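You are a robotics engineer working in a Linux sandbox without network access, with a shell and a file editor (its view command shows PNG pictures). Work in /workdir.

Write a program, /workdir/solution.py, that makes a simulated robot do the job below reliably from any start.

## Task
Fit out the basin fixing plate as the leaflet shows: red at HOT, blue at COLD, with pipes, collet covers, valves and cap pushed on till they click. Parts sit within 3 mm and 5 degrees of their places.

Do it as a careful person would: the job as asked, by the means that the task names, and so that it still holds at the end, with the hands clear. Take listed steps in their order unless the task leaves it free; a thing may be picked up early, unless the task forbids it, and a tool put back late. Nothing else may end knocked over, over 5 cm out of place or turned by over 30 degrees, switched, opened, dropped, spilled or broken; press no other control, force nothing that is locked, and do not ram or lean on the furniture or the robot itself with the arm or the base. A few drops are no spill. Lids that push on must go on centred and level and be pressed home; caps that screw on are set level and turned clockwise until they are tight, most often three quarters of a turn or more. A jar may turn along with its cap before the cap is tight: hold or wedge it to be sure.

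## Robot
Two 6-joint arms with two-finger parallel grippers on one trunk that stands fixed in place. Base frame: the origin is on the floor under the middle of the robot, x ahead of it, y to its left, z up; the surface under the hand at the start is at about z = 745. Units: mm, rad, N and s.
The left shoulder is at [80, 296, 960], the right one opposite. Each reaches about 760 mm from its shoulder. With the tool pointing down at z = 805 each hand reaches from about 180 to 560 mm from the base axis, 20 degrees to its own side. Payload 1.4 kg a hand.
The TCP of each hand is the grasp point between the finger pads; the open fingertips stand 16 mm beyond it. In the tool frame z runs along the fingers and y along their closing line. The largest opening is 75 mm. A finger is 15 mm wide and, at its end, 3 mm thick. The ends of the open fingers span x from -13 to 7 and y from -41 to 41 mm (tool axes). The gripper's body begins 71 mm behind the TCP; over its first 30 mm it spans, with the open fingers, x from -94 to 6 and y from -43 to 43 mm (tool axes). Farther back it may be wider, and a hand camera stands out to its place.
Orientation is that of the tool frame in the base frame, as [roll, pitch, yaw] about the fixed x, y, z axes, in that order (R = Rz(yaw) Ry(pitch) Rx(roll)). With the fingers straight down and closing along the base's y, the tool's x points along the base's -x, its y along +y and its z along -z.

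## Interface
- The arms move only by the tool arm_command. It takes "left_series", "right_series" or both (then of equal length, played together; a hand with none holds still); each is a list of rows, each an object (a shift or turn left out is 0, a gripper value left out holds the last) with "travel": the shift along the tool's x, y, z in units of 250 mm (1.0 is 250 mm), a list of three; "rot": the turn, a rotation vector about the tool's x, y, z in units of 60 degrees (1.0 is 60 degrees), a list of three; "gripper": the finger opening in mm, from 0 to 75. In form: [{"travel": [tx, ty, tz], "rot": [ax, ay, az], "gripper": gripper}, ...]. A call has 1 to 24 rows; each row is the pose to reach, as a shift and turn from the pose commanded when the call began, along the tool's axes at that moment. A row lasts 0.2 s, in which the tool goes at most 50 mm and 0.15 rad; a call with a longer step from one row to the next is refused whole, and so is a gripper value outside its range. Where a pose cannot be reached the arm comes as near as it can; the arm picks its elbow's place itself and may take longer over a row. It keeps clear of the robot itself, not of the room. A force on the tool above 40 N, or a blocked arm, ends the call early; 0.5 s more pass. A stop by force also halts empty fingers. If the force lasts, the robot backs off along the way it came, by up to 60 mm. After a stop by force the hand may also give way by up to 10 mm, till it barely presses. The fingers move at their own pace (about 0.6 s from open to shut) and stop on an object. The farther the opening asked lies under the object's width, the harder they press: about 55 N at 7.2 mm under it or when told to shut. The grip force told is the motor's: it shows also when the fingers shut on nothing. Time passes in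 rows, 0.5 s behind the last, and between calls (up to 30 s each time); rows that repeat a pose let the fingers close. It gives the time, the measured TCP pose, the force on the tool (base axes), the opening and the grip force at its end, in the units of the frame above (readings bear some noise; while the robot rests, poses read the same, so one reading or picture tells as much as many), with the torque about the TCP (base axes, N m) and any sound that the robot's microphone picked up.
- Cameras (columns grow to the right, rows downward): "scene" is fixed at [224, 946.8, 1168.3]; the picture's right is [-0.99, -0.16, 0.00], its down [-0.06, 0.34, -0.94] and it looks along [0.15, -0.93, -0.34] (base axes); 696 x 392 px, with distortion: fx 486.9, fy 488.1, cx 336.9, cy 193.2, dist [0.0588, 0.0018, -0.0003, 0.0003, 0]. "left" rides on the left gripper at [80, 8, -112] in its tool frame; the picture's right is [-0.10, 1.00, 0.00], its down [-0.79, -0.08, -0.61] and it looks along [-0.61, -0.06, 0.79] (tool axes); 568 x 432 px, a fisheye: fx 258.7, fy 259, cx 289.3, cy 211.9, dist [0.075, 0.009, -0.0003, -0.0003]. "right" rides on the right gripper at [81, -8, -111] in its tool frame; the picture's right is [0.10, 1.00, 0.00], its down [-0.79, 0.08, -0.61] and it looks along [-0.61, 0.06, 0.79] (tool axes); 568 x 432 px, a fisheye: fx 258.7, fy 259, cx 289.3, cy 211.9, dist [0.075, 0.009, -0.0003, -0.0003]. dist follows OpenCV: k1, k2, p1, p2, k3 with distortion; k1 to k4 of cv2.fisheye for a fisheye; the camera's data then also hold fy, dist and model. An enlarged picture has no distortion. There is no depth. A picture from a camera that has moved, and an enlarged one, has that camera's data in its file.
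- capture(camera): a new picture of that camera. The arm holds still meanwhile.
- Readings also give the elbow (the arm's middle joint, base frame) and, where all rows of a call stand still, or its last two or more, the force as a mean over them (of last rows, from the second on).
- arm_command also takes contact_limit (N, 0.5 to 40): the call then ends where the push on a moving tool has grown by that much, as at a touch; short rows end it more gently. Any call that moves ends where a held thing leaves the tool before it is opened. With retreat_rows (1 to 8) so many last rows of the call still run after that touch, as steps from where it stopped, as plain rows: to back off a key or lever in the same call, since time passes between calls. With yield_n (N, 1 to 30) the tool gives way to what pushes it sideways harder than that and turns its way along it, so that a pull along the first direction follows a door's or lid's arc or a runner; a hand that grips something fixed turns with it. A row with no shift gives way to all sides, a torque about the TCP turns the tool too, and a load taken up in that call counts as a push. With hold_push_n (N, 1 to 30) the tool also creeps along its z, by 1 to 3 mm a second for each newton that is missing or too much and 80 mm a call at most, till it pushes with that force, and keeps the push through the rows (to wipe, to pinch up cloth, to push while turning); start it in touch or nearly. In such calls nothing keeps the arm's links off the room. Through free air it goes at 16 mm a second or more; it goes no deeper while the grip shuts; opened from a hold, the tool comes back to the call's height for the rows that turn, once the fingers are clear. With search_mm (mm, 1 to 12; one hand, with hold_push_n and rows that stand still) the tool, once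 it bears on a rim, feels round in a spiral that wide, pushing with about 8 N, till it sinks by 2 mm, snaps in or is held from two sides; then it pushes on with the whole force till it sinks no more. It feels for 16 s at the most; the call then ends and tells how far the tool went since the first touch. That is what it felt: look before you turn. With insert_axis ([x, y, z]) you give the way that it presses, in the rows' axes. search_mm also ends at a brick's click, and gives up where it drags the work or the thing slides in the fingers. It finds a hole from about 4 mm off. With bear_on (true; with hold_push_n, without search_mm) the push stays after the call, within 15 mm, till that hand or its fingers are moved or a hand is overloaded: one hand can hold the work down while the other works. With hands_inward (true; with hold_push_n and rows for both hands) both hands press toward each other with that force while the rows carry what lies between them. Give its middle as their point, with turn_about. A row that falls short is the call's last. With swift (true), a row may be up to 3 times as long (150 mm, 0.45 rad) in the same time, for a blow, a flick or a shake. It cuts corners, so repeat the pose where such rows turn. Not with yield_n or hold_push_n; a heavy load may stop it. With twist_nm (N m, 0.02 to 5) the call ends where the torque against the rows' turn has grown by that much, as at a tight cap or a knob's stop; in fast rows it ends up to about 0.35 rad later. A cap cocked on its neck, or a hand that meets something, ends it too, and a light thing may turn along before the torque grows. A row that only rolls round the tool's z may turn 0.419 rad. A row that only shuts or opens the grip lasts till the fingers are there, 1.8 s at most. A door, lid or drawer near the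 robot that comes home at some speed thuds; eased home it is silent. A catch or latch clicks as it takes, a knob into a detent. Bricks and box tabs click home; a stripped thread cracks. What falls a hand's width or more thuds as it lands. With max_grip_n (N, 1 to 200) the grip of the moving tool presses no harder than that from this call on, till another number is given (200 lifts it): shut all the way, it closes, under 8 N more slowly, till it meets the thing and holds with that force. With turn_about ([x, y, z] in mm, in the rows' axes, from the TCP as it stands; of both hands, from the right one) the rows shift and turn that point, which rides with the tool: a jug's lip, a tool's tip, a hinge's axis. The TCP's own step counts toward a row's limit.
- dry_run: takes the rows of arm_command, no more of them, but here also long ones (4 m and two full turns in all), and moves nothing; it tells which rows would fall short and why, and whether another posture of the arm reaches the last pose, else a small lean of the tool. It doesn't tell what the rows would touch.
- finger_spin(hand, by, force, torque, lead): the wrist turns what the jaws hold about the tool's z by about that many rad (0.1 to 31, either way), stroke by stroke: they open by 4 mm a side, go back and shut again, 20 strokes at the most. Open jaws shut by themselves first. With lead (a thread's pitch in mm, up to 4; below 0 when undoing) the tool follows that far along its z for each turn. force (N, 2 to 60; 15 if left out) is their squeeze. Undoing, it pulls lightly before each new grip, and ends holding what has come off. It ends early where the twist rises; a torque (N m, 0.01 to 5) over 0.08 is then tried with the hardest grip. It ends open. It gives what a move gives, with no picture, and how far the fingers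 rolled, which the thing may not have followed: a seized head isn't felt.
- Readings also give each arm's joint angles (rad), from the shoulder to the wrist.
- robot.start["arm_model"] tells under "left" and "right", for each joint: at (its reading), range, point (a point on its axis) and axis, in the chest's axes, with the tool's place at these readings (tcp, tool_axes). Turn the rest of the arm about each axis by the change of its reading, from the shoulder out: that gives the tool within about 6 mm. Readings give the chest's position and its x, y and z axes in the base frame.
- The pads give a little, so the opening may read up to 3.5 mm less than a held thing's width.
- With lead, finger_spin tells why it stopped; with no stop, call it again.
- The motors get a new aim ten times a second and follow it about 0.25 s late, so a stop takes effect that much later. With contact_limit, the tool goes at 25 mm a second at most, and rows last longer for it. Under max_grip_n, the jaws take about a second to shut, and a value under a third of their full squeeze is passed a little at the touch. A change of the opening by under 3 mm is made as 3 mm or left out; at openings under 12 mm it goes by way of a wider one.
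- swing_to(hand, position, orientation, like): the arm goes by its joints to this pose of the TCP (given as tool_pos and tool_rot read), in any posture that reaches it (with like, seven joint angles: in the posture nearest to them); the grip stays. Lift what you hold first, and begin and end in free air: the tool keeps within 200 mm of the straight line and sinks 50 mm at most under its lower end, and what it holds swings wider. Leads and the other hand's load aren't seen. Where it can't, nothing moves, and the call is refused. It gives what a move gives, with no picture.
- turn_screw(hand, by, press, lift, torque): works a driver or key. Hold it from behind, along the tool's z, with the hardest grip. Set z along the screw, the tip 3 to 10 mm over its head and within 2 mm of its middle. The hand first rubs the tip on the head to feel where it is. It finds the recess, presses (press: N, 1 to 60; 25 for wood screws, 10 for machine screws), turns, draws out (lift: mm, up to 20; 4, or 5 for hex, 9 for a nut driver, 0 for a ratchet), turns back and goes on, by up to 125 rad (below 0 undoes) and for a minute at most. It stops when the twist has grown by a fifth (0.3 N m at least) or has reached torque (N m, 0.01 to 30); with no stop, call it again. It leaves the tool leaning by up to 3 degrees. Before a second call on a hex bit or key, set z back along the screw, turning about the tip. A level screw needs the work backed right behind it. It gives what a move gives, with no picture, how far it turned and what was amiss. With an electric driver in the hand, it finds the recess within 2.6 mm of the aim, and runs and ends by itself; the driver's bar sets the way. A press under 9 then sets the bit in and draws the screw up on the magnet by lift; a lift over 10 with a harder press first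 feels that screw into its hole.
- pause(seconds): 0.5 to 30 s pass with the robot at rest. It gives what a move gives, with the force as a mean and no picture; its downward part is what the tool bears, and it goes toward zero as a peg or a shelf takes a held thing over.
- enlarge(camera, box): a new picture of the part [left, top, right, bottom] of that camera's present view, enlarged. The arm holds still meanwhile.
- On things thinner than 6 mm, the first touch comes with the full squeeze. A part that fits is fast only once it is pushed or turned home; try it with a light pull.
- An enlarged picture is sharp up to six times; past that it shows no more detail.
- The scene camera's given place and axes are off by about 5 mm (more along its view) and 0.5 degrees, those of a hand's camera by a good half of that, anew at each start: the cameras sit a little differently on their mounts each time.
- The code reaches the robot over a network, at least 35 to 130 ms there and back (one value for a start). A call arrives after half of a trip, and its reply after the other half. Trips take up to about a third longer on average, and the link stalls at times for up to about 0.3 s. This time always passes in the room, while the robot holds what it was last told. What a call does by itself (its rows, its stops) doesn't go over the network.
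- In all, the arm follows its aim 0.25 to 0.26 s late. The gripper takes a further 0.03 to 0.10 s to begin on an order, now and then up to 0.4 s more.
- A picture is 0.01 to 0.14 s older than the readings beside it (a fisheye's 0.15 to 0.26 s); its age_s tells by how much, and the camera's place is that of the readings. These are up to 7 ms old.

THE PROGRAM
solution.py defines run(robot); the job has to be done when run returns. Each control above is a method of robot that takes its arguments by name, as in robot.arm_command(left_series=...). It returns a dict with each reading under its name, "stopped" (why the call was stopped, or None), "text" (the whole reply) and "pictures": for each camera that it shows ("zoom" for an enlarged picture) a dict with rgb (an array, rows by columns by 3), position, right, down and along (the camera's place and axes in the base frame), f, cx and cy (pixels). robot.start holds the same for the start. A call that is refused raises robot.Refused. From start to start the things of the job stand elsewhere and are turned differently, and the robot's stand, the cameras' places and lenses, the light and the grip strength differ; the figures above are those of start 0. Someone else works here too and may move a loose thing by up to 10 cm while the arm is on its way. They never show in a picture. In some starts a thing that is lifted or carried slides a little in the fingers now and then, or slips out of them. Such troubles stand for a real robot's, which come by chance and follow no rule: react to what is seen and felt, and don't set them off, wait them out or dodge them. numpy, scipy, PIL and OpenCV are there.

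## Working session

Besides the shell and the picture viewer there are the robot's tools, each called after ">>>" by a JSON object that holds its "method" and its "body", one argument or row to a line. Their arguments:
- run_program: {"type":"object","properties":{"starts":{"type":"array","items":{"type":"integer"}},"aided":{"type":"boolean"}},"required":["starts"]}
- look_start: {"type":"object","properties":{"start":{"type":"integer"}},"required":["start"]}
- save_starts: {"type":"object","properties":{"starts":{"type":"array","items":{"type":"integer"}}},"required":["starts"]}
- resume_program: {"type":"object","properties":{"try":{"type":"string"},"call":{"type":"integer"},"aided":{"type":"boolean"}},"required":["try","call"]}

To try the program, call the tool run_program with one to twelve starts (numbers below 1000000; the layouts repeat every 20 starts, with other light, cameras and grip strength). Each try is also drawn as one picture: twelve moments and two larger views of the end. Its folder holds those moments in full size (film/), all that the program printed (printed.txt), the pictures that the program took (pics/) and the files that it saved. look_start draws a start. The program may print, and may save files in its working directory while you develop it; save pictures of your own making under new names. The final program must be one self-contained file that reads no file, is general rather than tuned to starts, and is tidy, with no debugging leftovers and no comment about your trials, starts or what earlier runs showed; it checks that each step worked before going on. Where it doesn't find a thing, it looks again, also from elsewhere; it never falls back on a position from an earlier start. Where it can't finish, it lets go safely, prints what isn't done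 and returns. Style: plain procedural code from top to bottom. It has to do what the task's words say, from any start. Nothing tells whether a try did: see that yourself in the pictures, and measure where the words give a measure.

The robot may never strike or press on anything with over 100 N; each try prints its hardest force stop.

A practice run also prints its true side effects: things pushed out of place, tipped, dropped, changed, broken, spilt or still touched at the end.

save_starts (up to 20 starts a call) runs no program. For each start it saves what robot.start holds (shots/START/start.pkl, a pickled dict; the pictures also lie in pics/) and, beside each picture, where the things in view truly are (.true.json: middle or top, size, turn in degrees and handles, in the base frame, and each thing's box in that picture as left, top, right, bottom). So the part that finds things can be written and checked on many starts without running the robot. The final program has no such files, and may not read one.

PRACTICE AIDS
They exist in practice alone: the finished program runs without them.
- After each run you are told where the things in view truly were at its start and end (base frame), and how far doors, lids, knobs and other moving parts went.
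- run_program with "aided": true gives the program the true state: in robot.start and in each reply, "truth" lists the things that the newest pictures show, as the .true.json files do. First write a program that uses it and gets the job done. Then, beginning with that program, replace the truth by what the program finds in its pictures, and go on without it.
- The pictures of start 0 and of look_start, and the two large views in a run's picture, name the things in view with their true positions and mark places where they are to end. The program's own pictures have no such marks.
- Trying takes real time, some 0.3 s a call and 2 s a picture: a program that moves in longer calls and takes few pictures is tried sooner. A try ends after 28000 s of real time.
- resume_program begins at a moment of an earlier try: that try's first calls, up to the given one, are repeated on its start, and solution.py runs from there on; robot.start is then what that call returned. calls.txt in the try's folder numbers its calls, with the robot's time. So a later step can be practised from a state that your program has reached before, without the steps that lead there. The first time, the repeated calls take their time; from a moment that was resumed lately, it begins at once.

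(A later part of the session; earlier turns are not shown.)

```bash
cd /workdir && cat dev/src/40_fit.py dev/src/50_arm.py
```

```text
# ---------------------------------------------------------------- fitting shapes to pictures

def lens_of(picture):
    return dict(focal=np.array([picture["f"], picture.get("fy", picture["f"])]),
                centre=np.array([picture["cx"], picture["cy"]]), size=np.array(picture["rgb"].shape[1::-1]),
                fisheye=np.array(picture["dist"][:4]) if picture.get("model") == "fisheye" else None)


def make_view(picture, T):
    """A picture with its lens and the camera's pose (columns: right, down, along)."""
    lab = cv2.cvtColor(picture["rgb"].astype(np.float32) / 255, cv2.COLOR_RGB2Lab)
    gain = 50 / max(np.median(lab[..., 0]), 20) * np.float32([1, 1.5, 1.5])
    return dict(lens_of(picture), T=T, rgb=picture["rgb"], lab=cv2.GaussianBlur(lab * gain, (0, 0), 0.8))


def camera_pose(picture):
    axes = np.stack([picture["right"], picture["down"], picture["along"]], 1)
    return pose(picture["position"], Rotation.from_matrix(axes).as_matrix())


def project(view, points):
    local = apply(inverse(view["T"]), np.atleast_2d(points))
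    if view["fisheye"] is None:
        return view["centre"] + view["focal"] * local[:, :2] / np.maximum(local[:, 2:], 1.0)
    theta = np.arctan2(np.linalg.norm(local[:, :2], axis=1), local[:, 2])
    bent = theta * np.polyval([*view["fisheye"][::-1], 1], theta ** 2)
    return view["centre"] + view["focal"] * unit(local[:, :2]) * bent[:, None]


def sight(view, pixels):
    """Directions of pixels in the camera's own axes."""
    flat = (np.atleast_2d(pixels) - view["centre"]) / view["focal"]
    if view["fisheye"] is None:
        return unit(np.c_[flat, np.ones(len(flat))])
    theta = bent = np.linalg.norm(flat, axis=1)
    for _ in range(10):
        theta = bent / np.polyval([*view["fisheye"][::-1], 1], theta ** 2)
    return np.c_[unit(flat) * np.sin(theta)[:, None], np.cos(theta)]


def in_picture(view, pixels, border=3):
    return (pixels > border).all(1) & (pixels < view["size"] - 1 - border).all(1)


def sample(image, pixels):
    flat = pixels.reshape(len(pixels), -1, 2).astype(np.float32)
    values = cv2.remap(image, flat, None, cv2.INTER_LINEAR, borderMode=cv2.BORDER_REPLICATE)
    return values.reshape(pixels.shape[:-1] + image.shape[2:])


def visible_edges(view, body, T, others=(), most=600):
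    """Indices of the shape's edge samples that the view shows."""
    ray = apply(inverse(T), view["T"][:3, 3]) - body["points"]
    left, right = (body["left"] * ray).sum(1) > 0, (body["right"] * ray).sum(1) > 0
    index = np.flatnonzero((left != right) | body["sharp"] & left)
    index = index[in_picture(view, project(view, apply(T, body["points"][index])))] if len(index) else index
    index = index[::1 + len(index) // (2 * most)]
    return index[~hidden(apply(T, body["points"][index]), view["T"][:3, 3], [(body, T), *others, *view.get("hand", ())])]


def edge_lines(view, points, along):
    """Pixels of edge samples, the edges' normals there and how far (px a mm) a shift moves them across."""
    pixels = project(view, points)
    slope = np.stack([project(view, points + 0.1 * axis) - pixels for axis in (X, Y, Z)], 2) / 0.1
    normal = unit(np.einsum("nij,nj->ni", slope, along))[:, ::-1] * (1, -1)
    return pixels, normal, np.einsum("ni,nij->nj", normal, slope)


def edge_profiles(view, pixels, normal, reach):
    """Offsets (px) across each edge, and how much like that edge the picture is there (0 to 1)."""
    offsets = np.arange(-reach - 1, reach + 2)
    line = pixels[:, None] + offsets[:, None] * normal[:, None]
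    side = 1.5 * normal[:, None, ::-1] * (1, -1)
    before, middle, after = (sample(view["lab"], line + k * side) for k in (-1, 0, 1))
    mean = (before + middle + after) / 3
    across = np.linalg.norm(mean[:, 2:] - mean[:, :-2], axis=2) / 2
    lengthwise = np.linalg.norm(after - before, axis=2)[:, 1:-1] / 3
    return offsets[1:-1], np.maximum(across - 0.7 * lengthwise, 0)


def edge_offsets(view, pixels, normal, blur):
    """For each sample the offset (px) to the picture's edges within about blur px, and its weight."""
    offsets, strength = edge_profiles(view, pixels, normal, int(2.5 * blur.max()) + 2)
    before, here, after = strength[:, :-2], strength[:, 1:-1], strength[:, 2:]
    peak = (here > before) & (here >= after)
    place = offsets[1:-1] + peak * 0.5 * (before - after) / np.minimum(before - 2 * here + after, -1e-6)
    vote = peak * here ** 2 / (here ** 2 + 4) * np.sqrt(here.clip(0, 9)) * np.exp(-0.5 * (place / blur[:, None]) ** 2)
    total = vote.sum(1) + 1e-9
    return (vote * place).sum(1) / total, total / (total + 0.5)


def fit_pose(body, T, views, others=(), blurs=(2, 1.4, 1, 0.7, 0.5, 0.35, 0.3), hold=None, most=600):
    """Moves a shape till its edges lie on the pictures' edges, seeking within each blur (mm) in turn.

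    hold(T) gives further equations (rows, wanted values) for the step. Returns the pose and the share of edges found.
    """
    found = 0.0
    for blur in blurs:
        middle = apply(T, body["middle"])
        rows, wanted = [np.diag([body["radius"]] * 3 + [1] * 3) * 0.3 / blur], [np.zeros(6)]
        weights = [np.zeros(most // 15 + 25)]
        for view in views:
            index = visible_edges(view, body, T, others, most)
            if len(index) < 8:
                continue
            points = apply(T, body["points"][index])
            pixels, normal, slope = edge_lines(view, points, body["along"][index] @ T[:3, :3].T)
            scale = np.linalg.norm(slope, axis=1)
            offset, weight = edge_offsets(view, pixels, normal, np.maximum(blur * scale, 0.8))
            trust = np.sqrt(weight / (1 + (0.4 * scale) ** 2))
            rows.append(trust[:, None] * np.c_[np.cross(points - middle, slope), slope])
            wanted.append(trust * offset)
            weights.append(weight)
        if hold:
            more = hold(T)
            rows, wanted = rows + [more[0]], wanted + [more[1]]
        step = np.linalg.lstsq(np.concatenate(rows), np.concatenate(wanted), rcond=None)[0]
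        T, found = nudged(T, step, middle), np.concatenate(weights).mean()
    return T, found


def edge_evidence(views, body, T, others, blur=0.5):
    """How many edge samples a view bears out, beyond those that chance would."""
    total = 0.0
    for view in views:
        index = visible_edges(view, body, T, others, 3000)
        if len(index):
            pixels, normal, slope = edge_lines(view, apply(T, body["points"][index]), body["along"][index] @ T[:3, :3].T)
            total += (edge_offsets(view, pixels, normal, np.maximum(blur * np.linalg.norm(slope, axis=1), 0.8))[1] - 0.25).sum()
    return total / max(len(views), 1)


def near_pose(body, aim, turns, shifts, axes=np.eye(3)):
    """Equations that keep a fit near a pose: within turns (degrees) about and shifts (mm) along the given axes."""
    rows = block_diag(axes.T, axes.T) * 3 / np.r_[np.radians(turns), shifts][:, None]
    return lambda T: (rows, rows @ np.r_[spin_of(aim[:3, :3] @ T[:3, :3].T), apply(aim - T, body["middle"])])


# ---------------------------------------------------------------- the arms

JOINT_LOW = np.array([-2.583, -1.536, 0.035, -1.536, 0.035, -2.059])
JOINT_HIGH = np.array([3.019, 2.059, 3.054, 1.536, 3.107, 2.059])
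UPPER_ARM, FOREARM, WRIST = 264.0, np.array([245.0, 0, 60]), 74.0
TOOL_OFFSET = np.array([44.0, 0, 166.3])
TOOL_AXES = np.array([[0, 0, 1.0], [0, 1, 0], [-1, 0, 0]])
STIFFNESS = np.array([80, 80, 80, 10, 10, 10.0])
FRICTION = np.array([0.004, 0.018, 0.010, 0.011, 0.011, 0.012])
LEAST_STEP = np.array([0.002, 0.003, 0.005, 0.003, 0.003, 0.003])
SAG = np.array([0.0009, 0.0013, 0.004])
PLAY = np.array([0.0028, 0.001, 0.0002, 0.0005, 0.002, 0.0007])
ERROR_SPREAD = np.r_[[0.04] * 6, [0.001] * 3, [0.0005] * 6, [0.004] * 3, [4.0] * 3, [0.005] * 3, [1.5] * 3]

WORLD = {}
ARM = {}
PART = {}
#D TRACE = []


class Trouble(Exception):
    """A step did not work out."""


def tool_axes(azimuth, tilt):
    """The tool pointing down, leaned by tilt so that it points toward the azimuth, the camera behind it."""
    return (turn(Z, azimuth) @ turn(Y, 180 - tilt))[:3, :3]


def chain(hand, q):
    """Points of the shoulder, elbow, forearm's end and wrist, and the tool's pose, in the robot's frame."""
    side = SIDE[hand]
    R = spin(-side * q[0] * Z)
    shoulder = np.array([60, 300 * side, 960]) + 20 * R[:, 0]
    elbow = shoulder + R @ spin(q[1] * Y) @ (UPPER_ARM * Z)
    R = R @ spin((q[1] + q[2] - np.pi / 2) * Y)
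    end = elbow + R @ FOREARM
    R = R @ spin(q[3] * Y)
    wrist = end + WRIST * R[:, 0]
    R = R @ spin(side * (q[4] - np.pi / 2) * Z) @ TOOL_AXES @ spin(-side * q[5] * Z)
    return np.array([shoulder, elbow, end, wrist]), pose(wrist + R @ TOOL_OFFSET, R)


def joints_for(hand, T):
    """Joint angles for a tool pose in the robot's frame, or for many; NaN where the pose is too far."""
    side = SIDE[hand]
    x, y, z = np.moveaxis(T[..., :3, 3] - T[..., :3, :3] @ TOOL_OFFSET - (60, 300 * side, 960), -1, 0)
    swing = np.arctan2(y, x)
    cos, sin = np.cos(swing)[..., None], np.sin(swing)[..., None]
    ahead, across, above = cos * T[..., 0, :3] + sin * T[..., 1, :3], cos * T[..., 1, :3] - sin * T[..., 0, :3], T[..., 2, :3]
    pitch, yaw = np.arctan2(-above[..., 2], ahead[..., 2]), np.arcsin(across[..., 2].clip(-1, 1))
    below = -np.sin(pitch)[..., None] * ahead - np.cos(pitch)[..., None] * above
    out, up = np.hypot(x, y) - 20 - WRIST * np.cos(pitch), z + WRIST * np.sin(pitch)
    fore = np.linalg.norm(FOREARM)
    cosine = (out ** 2 + up ** 2 - UPPER_ARM ** 2 - fore ** 2) / (2 * UPPER_ARM * fore)
    bend = np.where(abs(cosine) <= 1, np.arccos(cosine.clip(-1, 1)), np.nan)
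    shoulder = np.arctan2(out, up) - np.arctan2(fore * np.sin(bend), UPPER_ARM + fore * np.cos(bend))
    elbow = bend + np.arctan2(FOREARM[2], FOREARM[0])
    return np.stack([-side * swing, shoulder, elbow, pitch - shoulder - elbow + np.pi / 2,
                     np.pi / 2 + side * yaw, side * np.arctan2(below[..., 1], below[..., 0])], -1)


def joint_error(hand, q, lean, error):
    """True minus read joint angles: offsets, sag under the arm's weight and play against the last move."""
    points, T = chain(hand, q)
    weights = np.vstack([(points[:-1] + points[1:]) / 2, apply(T, (-44, 0, -100))])
    outward = np.array([np.cos(q[0]), -SIDE[hand] * np.sin(q[0]), 0])
    load = [((weights[j:] - points[j]) @ outward) @ np.array([14, 10, 4.5, 10])[j:] / 1000 for j in range(3)]
    return error[:6] + np.r_[0, (SAG + error[6:9]) * load, 0, 0] - (PLAY + error[9:15]) * lean


def true_base(hand, error):
    return WORLD["base"] @ nudged(np.eye(4), error[21:27], np.array([60, 300 * SIDE[hand], 900]))


def true_tool(hand, q, lean, error):
    return true_base(hand, error) @ chain(hand, q + joint_error(hand, q, lean, error))[1]


def true_mount(hand, error):
    return pose(error[18:21]) @ ARM[hand]["mount"] @ pose(axes=spin(error[15:18]))


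def tool(hand):
    """Where the tool truly is, in the work frame."""
    arm = ARM[hand]
    return true_tool(hand, arm["q"], arm["lean"], arm["error"])


def motor_angles(hand, T):
    """The readings at which the tool is truly at T, with the joints in the middle of their play."""
    error = ARM[hand]["error"]
    q = joints_for(hand, inverse(true_base(hand, error)) @ T)
    return q if np.isnan(q).any() else q - joint_error(hand, q - error[:6], 0, error)


def posture(hand):
    """The present joint angles without their play."""
    return ARM[hand]["q"] - PLAY * ARM[hand]["lean"]


def motion_matrix(hand, q, point):
    """How each joint turns the tool (first three rows) and shifts a point of it (last three), in the work frame."""
    T = true_tool(hand, q, 0, ARM[hand]["error"])
    steps = [true_tool(hand, q + 1e-4 * joint, 0, ARM[hand]["error"]) @ inverse(T) for joint in np.eye(6)]
    return np.array([np.r_[spin_of(S[:3, :3]), apply(S, point) - point] for S in steps]).T / 1e-4


def ease(q):
    """How far (rad) joint angles stay from the joints' ends and from a stretched elbow."""
    return np.nan_to_num(np.minimum(np.minimum(q - JOINT_LOW, JOINT_HIGH - q).min(-1), (q[..., 2] - 0.45) / 2), nan=-1.0)


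def read_pose(reply, hand):
    return pose(reply[hand + "_tool_pos"], Rotation.from_euler("xyz", reply[hand + "_tool_rot"]).as_matrix())


def take_readings(reply):
    for hand, arm in ARM.items():
        q = joints_for(hand, read_pose(reply, hand))
        if np.isnan(q).any():
            q = np.delete(reply[hand + "_joint angles"], 2)
        arm["lean"] = np.clip(arm["lean"] + (q - arm["q"]) / np.maximum(PLAY, 0.001), -1, 1)
        arm.update(q=q, opening=reply[hand + "_gripper_width"], force=np.array(reply[hand + "_contact_force"]),
                   torque=np.array(reply[hand + "_ft_torque"]))
    return reply


def wake(robot):
    scene = robot.start["pictures"]["scene"]
    WORLD.update(base=np.eye(4), plate=np.eye(4), leaflet=[], scene=dict(lens_of(scene), T=camera_pose(scene)), clicks=0)
    for hand in SIDE:
        T, picture = read_pose(robot.start, hand), robot.start["pictures"][hand]
        ARM[hand] = dict(q=joints_for(hand, T), lean=np.zeros(6), aim=T, drift=np.zeros(6), slack=FRICTION.copy(),
                         error=np.zeros(len(ERROR_SPREAD)), part=None, held=None, load=0.0, astray=False, cast=np.zeros(2),
                         mount=inverse(T) @ camera_pose(picture), lens=lens_of(picture))
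    take_readings(robot.start)


def send(robot, hand, aims, grip=None):
    """Plays commanded tool poses (robot's frame); tells whether they ran to their end."""
    arm = ARM[hand]
    steps = []
    for aim in aims:
        last = steps[-1] if steps else arm["aim"]
        distance, degrees = apart(last, aim)
        count = int(max(distance / 48, degrees / 8.3)) + 1
        steps += [between(last, aim, (k + 1) / count) for k in range(count)]
    for first in range(0, len(steps), 24):
        moves = [inverse(arm["aim"]) @ T for T in steps[first:first + 24]]
        rows = [{"travel": (T[:3, 3] / 250).tolist(), "rot": (spin_of(T[:3, :3]) * 3 / np.pi).tolist()} for T in moves]
        if grip is not None:
            rows[0]["gripper"] = float(grip)
        reply = take_readings(robot.arm_command(**{hand + "_series": rows}))
        arm["aim"] = steps[first:first + 24][-1]
        WORLD["clicks"] += any(word in line for line in reply["text"].splitlines() if "heard" in line for word in ("snap", "click"))
        if reply["stopped"] or "out of reach" in reply["text"]:
            arm.update(aim=chain(hand, arm["q"] + arm["drift"])[1], astray=True)
            return False
    return True


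def regain_aim(robot, hand):
    """After a stop the commanded pose is known only roughly; in free air this sets it anew."""
    arm = ARM[hand]
    try:
        take_readings(robot.swing_to(hand=hand, position=arm["aim"][:3, 3].tolist(), like=np.insert(arm["q"], 2, 0).tolist(),
                                     orientation=Rotation.from_matrix(arm["aim"][:3, :3]).as_euler("xyz").tolist()))
        arm.update(astray=False, drift=np.zeros(6))
    except robot.Refused:
        pass


def give(hand, q, force, point=np.zeros(3)):
    """How far the joints' aims have to lie beyond q for a point of the tool to push with a force (N, work frame)."""
    T = true_tool(hand, q, 0, ARM[hand]["error"])
    return motion_matrix(hand, q, apply(T, point))[3:].T @ force / 1000 / STIFFNESS


def follow(robot, hand, path, rest=4, grip=None, free=True):
    """Takes the joints through a list of postures, aiming ahead of each joint by what its friction, play and load take."""
    arm = ARM[hand]
    start = last = posture(hand)
    centre = apply(arm["held"], arm["part"]["body"]["middle"]) if arm["part"] else np.zeros(3)
    sag = [give(hand, q, arm["load"] * Z, centre) if arm["load"] else 0 for q in [start, *path]]
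    way, aims = np.zeros(6), []
    lag = np.nan_to_num(joints_for(hand, arm["aim"]) - arm["q"] - arm["drift"] - sag[0])
    still = arm["q"] + 0.7 * lag.clip(-arm["slack"], arm["slack"])
    for q, extra in zip(path, sag[1:]):
        moving = abs(q - last) > 0.0015
        way, last = np.where(moving, np.sign(q - last), way), np.where(moving, q, last)
        aims.append(chain(hand, np.where(way == 0, still, q + way * (arm["slack"] + PLAY)) + arm["drift"] + extra)[1])
    #D before = arm["q"], lag
    done = send(robot, hand, aims + aims[-1:] * rest, grip)
    #D TRACE.append(dict(n=_ST['n'], hand=hand, start=before[0], lag0=before[1], want=path[-1] - start, way=way, q=arm["q"], aim=joints_for(hand, aims[-1]), miss=path[-1] - posture(hand), drift=arm["drift"], force=arm["force"], done=done, free=free, rest=rest, rows=len(path), part=arm["part"] and arm["part"]["kind"], unit=give(hand, path[-1], Z, centre), load=arm["load"]))
    if done:
        went = abs(posture(hand) - start) > 0.001
        arm["lean"] = np.where(went & (abs(path[-1] - start) > 0.02), way, arm["lean"])
        if free and rest:
            arm["drift"] = arm["drift"] + 0.6 * abs(way) * (path[-1] - posture(hand)).clip(-0.03, 0.03)
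    if arm["part"] and arm["opening"] < WIDTH[arm["part"]["kind"]] - 7:
        raise Trouble(f"the {arm['part']['name']} slipped out of the fingers")
    return done


def glide(robot, hand, T, pace=8.0, **options):
    """Moves the tool on a straight line, by about pace mm a row."""
    start = tool(hand)
    distance, degrees = apart(start, T)
    count = int(max(distance, 4 * degrees) / pace) + 1
    path = [motor_angles(hand, between(start, T, (k + 1) / count)) for k in range(count)]
    if np.isnan(path).any():
        raise Trouble("a place is out of reach")
    return follow(robot, hand, path, **options)


def settle(robot, hand, T, point, within=0.5, height=1.0, degrees=1.0, tries=12):
    """Brings a point that the tool carries to where it is with the tool at T, moving as few joints as will do."""
    weight = np.r_[[57.3 / degrees] * 3, 1 / within, 1 / within, 1 / height]
    for attempt in range(tries):
        off = T @ inverse(tool(hand))
        miss = weight * np.r_[spin_of(off[:3, :3]), point - apply(inverse(off), point)]
        #D log('      settle', attempt, miss / weight * np.repeat([57.3, 1], 3))
        if max(np.linalg.norm(miss[:3]), np.linalg.norm(miss[3:5]), abs(miss[5])) < 1:
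            return True
        motion = weight[:, None] * motion_matrix(hand, posture(hand), point)
        plans = []
        for chosen in np.array(np.meshgrid(*[(0, 1)] * 6)).reshape(6, -1).T[1:]:
            step = np.linalg.lstsq(motion * chosen, miss, rcond=None)[0] * chosen
            step = np.sign(step) * np.maximum(abs(step), LEAST_STEP)
            scatter = ((motion * chosen * LEAST_STEP / 2) ** 2).sum()
            plans.append((((miss - motion @ step) ** 2).sum() + scatter, step))
        follow(robot, hand, [posture(hand) + min(plans, key=lambda plan: plan[0])[1]], rest=5)
    return False


def joint_line(start, end, step=0.09):
    count = int(abs(end - start).max() / step) + 1
    shares = np.sin(np.linspace(0, np.pi / 2, int(count * 1.3) + 2)[1:]) ** 2
    return [start + share * (end - start) for share in shares]


def snap(robot, camera, point=None, radius=None):
    """A picture of a camera; with a point, an enlarged one of the ball of that radius round it."""
    arm = ARM.get(camera)
    if point is None:
        picture = robot.capture(camera=camera)["pictures"][camera]
    else:
        lens = dict(arm["lens"], T=tool(camera) @ true_mount(camera, arm["error"])) if arm else WORLD["scene"]
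        ball = project(lens, point + radius * unit(np.array(np.meshgrid(*[(-1.0, 0, 1)] * 3)).reshape(3, -1).T))
        size = lens["size"]
        low, high = np.clip(ball.min(0), 0, np.subtract(size, 40)), np.clip(ball.max(0), 40, size)
        picture = robot.enlarge(camera=camera, box=[int(v) for v in (*low, *high)])["pictures"]["zoom"]
    view = dict(make_view(picture, camera_pose(picture)), camera=camera)
    if not arm:
        hands = [thing for hand in ARM for thing in fingers(tool(hand), ARM[hand]["opening"]) + [(PALM[hand], tool(hand))]]
        return dict(view, T=WORLD["scene"]["T"], hand=hands)
    q = joints_for(camera, view["T"] @ inverse(arm["mount"]))
    return placed(dict(view, q=arm["q"] if np.isnan(q).any() else q, lean=arm["lean"], opening=arm["opening"]))


def placed(view):
    """Sets a view's true camera pose, and the hand that shows in it, from its readings."""
    hand = view["camera"]
    view["tool"] = true_tool(hand, view["q"], view["lean"], ARM[hand]["error"])
    view["T"] = view["tool"] @ true_mount(hand, ARM[hand]["error"])
    view["hand"] = fingers(view["tool"], view["opening"]) + [(solid(PALM[hand]["hulls"][:2]), view["tool"])]
    return view


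def fingers(T, opening):
    return [(FINGERS[side], T @ pose((0, side * opening / 2, 0))) for side in (1, -1)]
```

```bash
cd /workdir && cat dev/src/75_plan.py dev/src/70_survey.py
```

```text
# ---------------------------------------------------------------- planning grips and ways

TIP = 10.5
STAND_OFF = 45.0
SPINS = 24
PATCH_PITCH = 24.0
FINGER_SKIN = {side: skin(FINGERS[side], 5) for side in (1, -1)}
PALM_SKIN = {hand: skin(PALM[hand], 12) for hand in SIDE}


def room(hand, q, opening, obstacles, load=None):
    """The least gap (mm) that a posture leaves round the arm and the points it carries; less counts the farther from the tips."""
    T, links = true_tool(hand, q, 0, ARM[hand]["error"]), apply(WORLD["base"], chain(hand, q)[0][1:])
    points = np.vstack([FINGER_SKIN[side] + side * opening / 2 * Y for side in (1, -1)] + [PALM_SKIN[hand]])
    points = points if load is None else np.vstack([points, load])
    gaps = clearance(apply(T, points), obstacles, 32) - 0.03 * (np.linalg.norm(points * (1, 0, 1) - TIP * Z, axis=1) - 15).clip(0)
    arm = np.vstack([np.linspace(links[0], links[1], 8), np.linspace(links[1], links[2], 3)])
    return min(gaps.min(), clearance(arm, obstacles, 70).min() - 38)


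def travel(robot, hand, goal, grip=None):
    """Takes the arm by its joints to a posture or a tool pose, over whatever is in the way."""
    arm, obstacles = ARM[hand], things()
    start, goal = posture(hand), goal if goal.ndim == 1 else motor_angles(hand, goal)
    if ease(goal) < 0:
        raise Trouble("a place is out of reach")
    load = apply(arm["held"], skin(arm["part"]["body"], 8)) if arm["part"] else None
    opening = max(arm["opening"], grip or 0)
    ends = [room(hand, q, opening, obstacles, load) for q in (start, goal)]

    def spare(corners):
        least = 99.0
        for a, b in zip(corners, corners[1:]):
            for q in np.linspace(a, b, int(abs(b - a).max() / 0.05) + 2)[1:]:
                wanted = min(18, *(0.7 * gap + 40 * abs(q - end).max() for gap, end in zip(ends, (start, goal))))
                least = min(least, room(hand, q, opening, obstacles, load) - wanted)
                if least < -10:
                    return least
        return least

    def raised(q, by):
        return np.clip(q - by * np.array([0, 1, -0.25 * (by > 0.2), 0, 0, 0]), JOINT_LOW + 0.05, JOINT_HIGH - 0.05)

    rises = sorted(((a, b) for a in (0, 0.15, 0.3, 0.5, 0.8) for b in (0, 0.15, 0.3, 0.5, 0.8)), key=sum)
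    best, most = None, -10
    for a, b in rises:
        corners = [start] + [raised(q, by) for q, by in ((start, a), (goal, b)) if by] + [goal]
        gap = spare(corners)
        if gap > most:
            best, most = corners, gap
        if gap >= 0:
            break
    #D log('   travel', hand, (a, b), most, np.array(ends))
    if best is None:
        raise Trouble("no way is free for the arm")
    if not follow(robot, hand, [q for a, b in zip(best, best[1:]) for q in joint_line(a, b)], grip=grip):
        raise Trouble("the arm was stopped on its way")


def grasps(kind):
    """Tool poses in a part's frame. Round parts are taken across, at each lean from SPINS sides; the patch by a long edge."""
    if kind == "patch":
        return np.array([turn(Z, side) @ pose((-39, along, 6)) @ turn(Z, slant) @ turn(Y, 90) @ turn(Z, roll)
                         for side in (0, 180) for along in range(-60, 61, 15) for slant in range(-30, 31, 10) for roll in (90, -90)])
    result = []
    for lean in np.arange(-30, 46, 7.5) if kind in RINGS else np.arange(-127.5, 128, 7.5):
        height = max(GRIP_HEIGHT[kind], 1.6 + 5.5 * np.cos(np.radians(lean)) + 6.2 * abs(np.sin(np.radians(lean))))
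        result += [pose(height * Z, tool_axes(360 * k / SPINS, lean)) @ pose(-TIP * Z) for k in range(SPINS)]
    return np.array(result)


def reach_pose(part, T, grasp):
    """The tool's pose for taking a part at T. For the patch it is pitched, so that the hand's body clears the bench."""
    if part["kind"] != "patch" or T[2, 3] > BLOCK_TOP - 10:
        return T @ grasp
    edge = apply(T @ grasp, -6 * Z)
    along = T[:3, 1] * np.sign(T[:3, 0] @ (T @ grasp)[:3, 2])
    return nudged(T @ grasp, np.r_[np.radians(PATCH_PITCH) * along, 4 * Z], edge)


def opening_for(part, taking):
    return min(WIDTH[part["kind"]] + (20 if taking else 12), 75)


def rise_for(part, T):
    """How far a part at T has to be lifted straight up to be free."""
    if on_its_axis(part, T):
        return max(part["entry"] - T[2, 3], 0) + 30
    return 60.0 if part["kind"] == "patch" else 42.0


def on_its_axis(part, T):
    local = inverse(seat_of(part)) @ T
    return np.hypot(*local[:2, 3]) < 4 and local[2, 2] > 0.98 and -4 < local[2, 3] < part["entry"] - part["seat"][2, 3] - 1


def grip_room(hand, part, T, grasp, taking, obstacles):
    """The room to spare (mm) for coming to a part at T, and for lifting it from there; below zero if there is none."""
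    at, opening, spare = reach_pose(part, T, grasp), opening_for(part, taking), 4.0
    rise, sideways = rise_for(part, T), part["kind"] == "patch"
    checks = [(at, opening, 0.7), (shifted(at, 3 * Z), opening, 3.5 - 2 * sideways)]
    checks += [(at @ pose(-back * Z), opening, 3.5 - 2 * sideways) for back in (15, 30, STAND_OFF)]
    checks += [(shifted(at, up * Z), WIDTH[part["kind"]], 3.5) for up in np.linspace(rise / 3, rise, 3)]
    for k, (place, width, wanted) in enumerate(checks):
        q = motor_angles(hand, place)
        itself = [(part["body"], T)] * (width == opening and not sideways)
        gap = room(hand, q, width, obstacles + itself) - wanted if ease(q) > 0.04 else -1
        if gap < 0:
            return gap
        spare = min(spare, gap) if k and width == opening and wanted == 3.5 else spare
    return spare


def free_spots(part, avoid):
    """Level places in front of the robot with nothing near them."""
    grid = apply(WORLD["base"], np.c_[np.mgrid[270:500:20, -440:441:20].reshape(2, -1).T, np.zeros(12 * 45)])
    others, spots = things(part), []
    inward = np.minimum(140 - abs(grid[:, 0] + 20), 440 - abs(grid[:, 1]))
    grid[:, 2] = np.where(inward > 0, 0, BENCH)
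    tall = [(solid(body["hulls"][1:]), T) if body is BOARD else (body, T) for body, T in others if body is not BENCH_TOP]
    gap = np.minimum(clearance(grid + 6 * Z, tall, 110), np.linalg.norm(grid[:, None, :2] - avoid[:, :2], axis=2).min(1))
    level = abs(inward) > (24 if part["body"]["radius"] < 30 else 36)
    for k in np.argsort(-gap):
        if level[k] and gap[k] > 52 and all(np.linalg.norm(grid[k] - other) > 55 for other in spots):
            spots.append(grid[k])
    return spots[:36]


def stopovers(part, avoid):
    """Poses in which a part can be set down on its way: each with whether it may be turned about its axis, and a cost."""
    kind, result = part["kind"], []
    lying = [turn(Y, 85) @ turn(Z, roll) for roll in (90, -90)] if kind == "valve" else [turn(Y, 90)]
    for spot_at in free_spots(part, avoid) if kind != "patch" else ():
        if kind != "pipe":
            result.append((pose(spot_at), True, 0.0))
        if kind not in RINGS and part["pose"][2, 2] < 0.7:
            for T in (turn(Z, yaw) @ rest for yaw in range(0, 360, 30) for rest in lying):
                result.append((shifted(T, spot_at - apply(T, part["body"]["middle"]) * (1, 1, 0) - lowest(part["body"], T) * Z), False, 1.0))
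    return result


def grip_costs(part, T, options):
    """For each hand and grasp of a part at T, a cost by the arm's posture; infinite where it cannot be."""
    tools = np.array([reach_pose(part, T, grasp) for grasp in options]) if part["kind"] == "patch" else T @ options
    outline = np.array([(-94, 0, -58, 1), (97, 0, -112, 1), (0, 43, -71, 1), (0, -43, -71, 1)], float)
    above = (tools[:, 2] @ outline.T).min(1) > BENCH
    costs = np.full((2, len(options)), np.inf)
    for k, hand in enumerate(SIDE):
        error = ARM[hand]["error"]
        q = joints_for(hand, inverse(true_base(hand, error)) @ tools[above]) - error[:6]
        cost = 4 * (0.35 - ease(q)).clip(0) + 0.3 * (q[:, 4] - np.pi / 2) ** 2 + 0.05 * q[:, 5] ** 2
        costs[k, above] = np.where(ease(q) > 0.07, cost, np.inf)
    closing_slope, tilt = abs(tools[:, 2, 1]), np.arccos(-tools[:, 2, 2].clip(-1, 1))
    return costs + (0 if part["kind"] == "patch" else 3 * closing_slope ** 2 + 0.5 * tilt ** 2)


def plan(part, obstacles, avoid=None):
    """The first leg (hand, grasp, where to) of the cheapest way to get a part to its seat, or None.

    With points to avoid, the goal is any free spot away from them. The legs between go by stopovers.
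    """
    kind, options = part["kind"], grasps(part["kind"])
    seats = [(seat_of(part) @ turn(Z, yaw), kind not in ("valve", "patch"), 0.0) for yaw in ((0, 180) if kind == "patch" else (0,))]
    between_legs = [] if on_its_axis(part, part["pose"]) else stopovers(part, np.full((1, 3), 1e4) if avoid is None else avoid)
    places = [(part["pose"], False, 0.0)] + (seats if avoid is None else []) + between_legs
    last_goal = len(seats) if avoid is None else len(places) - 1
    costs = np.stack([grip_costs(part, T, options) + extra for T, _, extra in places], 1)
    lean = np.degrees(np.arccos(-options[:, 2, 2].clip(-1, 1)))
    if kind == "patch":
        costs[:, 0] += (options[:, 1, 3] / 60) ** 2 + 2 * options[:, 1, 2] ** 2
    elif avoid is None and kind in CLICKING:
        costs[:, 1] += (lean / 45) ** 2 + np.where(lean > 46, 4 if kind != "valve" and between_legs else np.inf, 0)
    index = np.arange(len(options))
    nodes = [(p, k) for p, (_, round_, _) in enumerate(places) for k in range(SPINS if round_ else 1)]
    place = np.array([p for p, _ in nodes])
    grasp = np.array([index - index % SPINS + (index + k) % SPINS if k else index for _, k in nodes])
    goals, checked = (place > 0) & (place <= last_goal), np.zeros(costs.shape, bool)

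    def check(h, p, g):
        if not checked[h, p, g] and np.isfinite(costs[h, p, g]):
            spare = grip_room(list(SIDE)[h], part, places[p][0], options[g], p == 0 or p > last_goal, obstacles)
            costs[h, p, g] += np.inf if spare < 0 else 0.3 * (4 - spare)
        checked[h, p, g] = True

    for h, p, g in np.argwhere(np.isfinite(costs[:, :1 + len(seats) * (avoid is None)])):
        check(h, p, g)
    for _ in range(150):
        table = costs[:, place[:, None], grasp]
        to_go = np.where(goals, 0, np.inf)
        for _ in range(3):
            holding = (table + to_go[:, None])[:, 1:].min(1)
            to_go = np.where(goals, 0, 3 + (table + holding[:, None]).min((0, 2)))
        if not np.isfinite(to_go[0]):
            return None
        node, legs = 0, []
        while not goals[node]:
            h, g = np.unravel_index((table[:, node] + holding).argmin(), holding.shape)
            after = 1 + (table[h, 1:, g] + to_go[1:]).argmin()
            legs, node = legs + [(h, g, node, after)], after
        steps = [(h, place[n], grasp[n, g]) for h, g, *ends in legs for n in ends]
        if all(checked[step] for step in steps):
            break
        for step in steps:
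            check(*step)
    h, g, _, after = legs[0]
    #D log('plan', part['name'], to_go[0], [(list(SIDE)[h], round(lean[g] * np.sign(options[g, 2, 0] * -1 + 1e-9)), 'seat' if goals[b] and avoid is None else (places[place[b]][0][:3, 3].round().astype(int).tolist(), round(angle(places[place[b]][0][:3, 2], Z)))) for h, g, a, b in legs], 'spots', len(places))
    return list(SIDE)[h], options[g], places[place[after]][0] @ turn(Z, 360 * nodes[after][1] / SPINS)


# ---------------------------------------------------------------- the first look round

PARKED = np.array([-0.9, -0.3, 1.7, 1.1, 1.57, 0])
# For the left hand, in the robot's frame: the tool's place, azimuth, tilt and roll.
LOOKS = [(380, 330, 960, 10, 0, 0), (470, 400, 910, 15, 10, -50), (500, 300, 930, 0, 15, 45), (510, 170, 920, -15, 15, 0),
         (520, 60, 930, -30, 35, 0), (450, 60, 930, -65, 25, -40), (400, 80, 920, -25, 5, 60), (330, 150, 880, -20, 10, -60),
         (400, 230, 930, 30, 30, 20), (300, 300, 1000, 0, 25, 0)]


def look_postures(hand, shift):
    side = SIDE[hand]
    postures = [joints_for(hand, pose(np.add((x, y, z), shift) * (1, side, 1), tool_axes(side * azimuth, tilt)) @ turn(Z, side * roll))
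                for x, y, z, azimuth, tilt, roll in LOOKS]
    return [q for q in postures if ease(q) > 0]


def aim_scene_camera(robot):
    """Corrects the scene camera's pose by the plate in its picture."""
    scene, plate = WORLD["scene"], WORLD["plate"]
    scene["T"] = WORLD["base"] @ scene["T"]
    view, axes = snap(robot, "scene", apply(plate, PLATE["middle"]), 150), scene["T"][:3, :3]
    starts = [shifted(plate, axes @ (right, down, 0)) for right in range(-24, 25, 4) for down in range(-24, 25, 4)]
    fits = [fit_pose(PLATE, T, [view], things()[1:], (2, 2, 1.4, 1, 1, 0.7, 0.5, 0.4), near_pose(PLATE, T, (0.5, 0.5, 1), (8, 8, 15), axes))
            for T in sorted(starts, key=lambda T: edge_evidence([view], PLATE, T, [], 1.5))[-4:]]
    T, found = max(fits, key=lambda fit: fit[1])
    scene.update(T=plate @ inverse(T) @ scene["T"], sure=bool(found > 0.35))
    #D log('scene', [round(float(f[1]), 2) for f in fits], axes.T @ (T[:3, 3] - plate[:3, 3]), np.degrees(spin_of(T[:3, :3])) * 10); jpg('scene', view, [(PLATE, T)])


def survey(robot):
    """Looks round with both hands, learns the arms' errors and finds the plate, the leaflet and the parts."""
    views = []
    for hand in SIDE:
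        follow(robot, hand, joint_line(posture(hand), PARKED), rest=0)
    for shift in ((0, 0, 0), (-25, -20, 25)):
        for hand in SIDE:
            for q in look_postures(hand, shift):
                follow(robot, hand, joint_line(posture(hand), q))
                views.append(snap(robot, hand))
            follow(robot, hand, joint_line(posture(hand), PARKED), rest=0)
        points, misfit = fit_arms(views, *adjust_bundle(views))
        #D log('misfit', misfit)
        learn_casts(views)
        plate = find_plate(views)
        if plate is not None:
            WORLD["leaflet"] = find_leaflet(set_work_frame(views, points, plate))
            spot_all(list(PART.values()), views)
            aim_scene_camera(robot)
            return
    raise Trouble("the fixing plate was not found")
```

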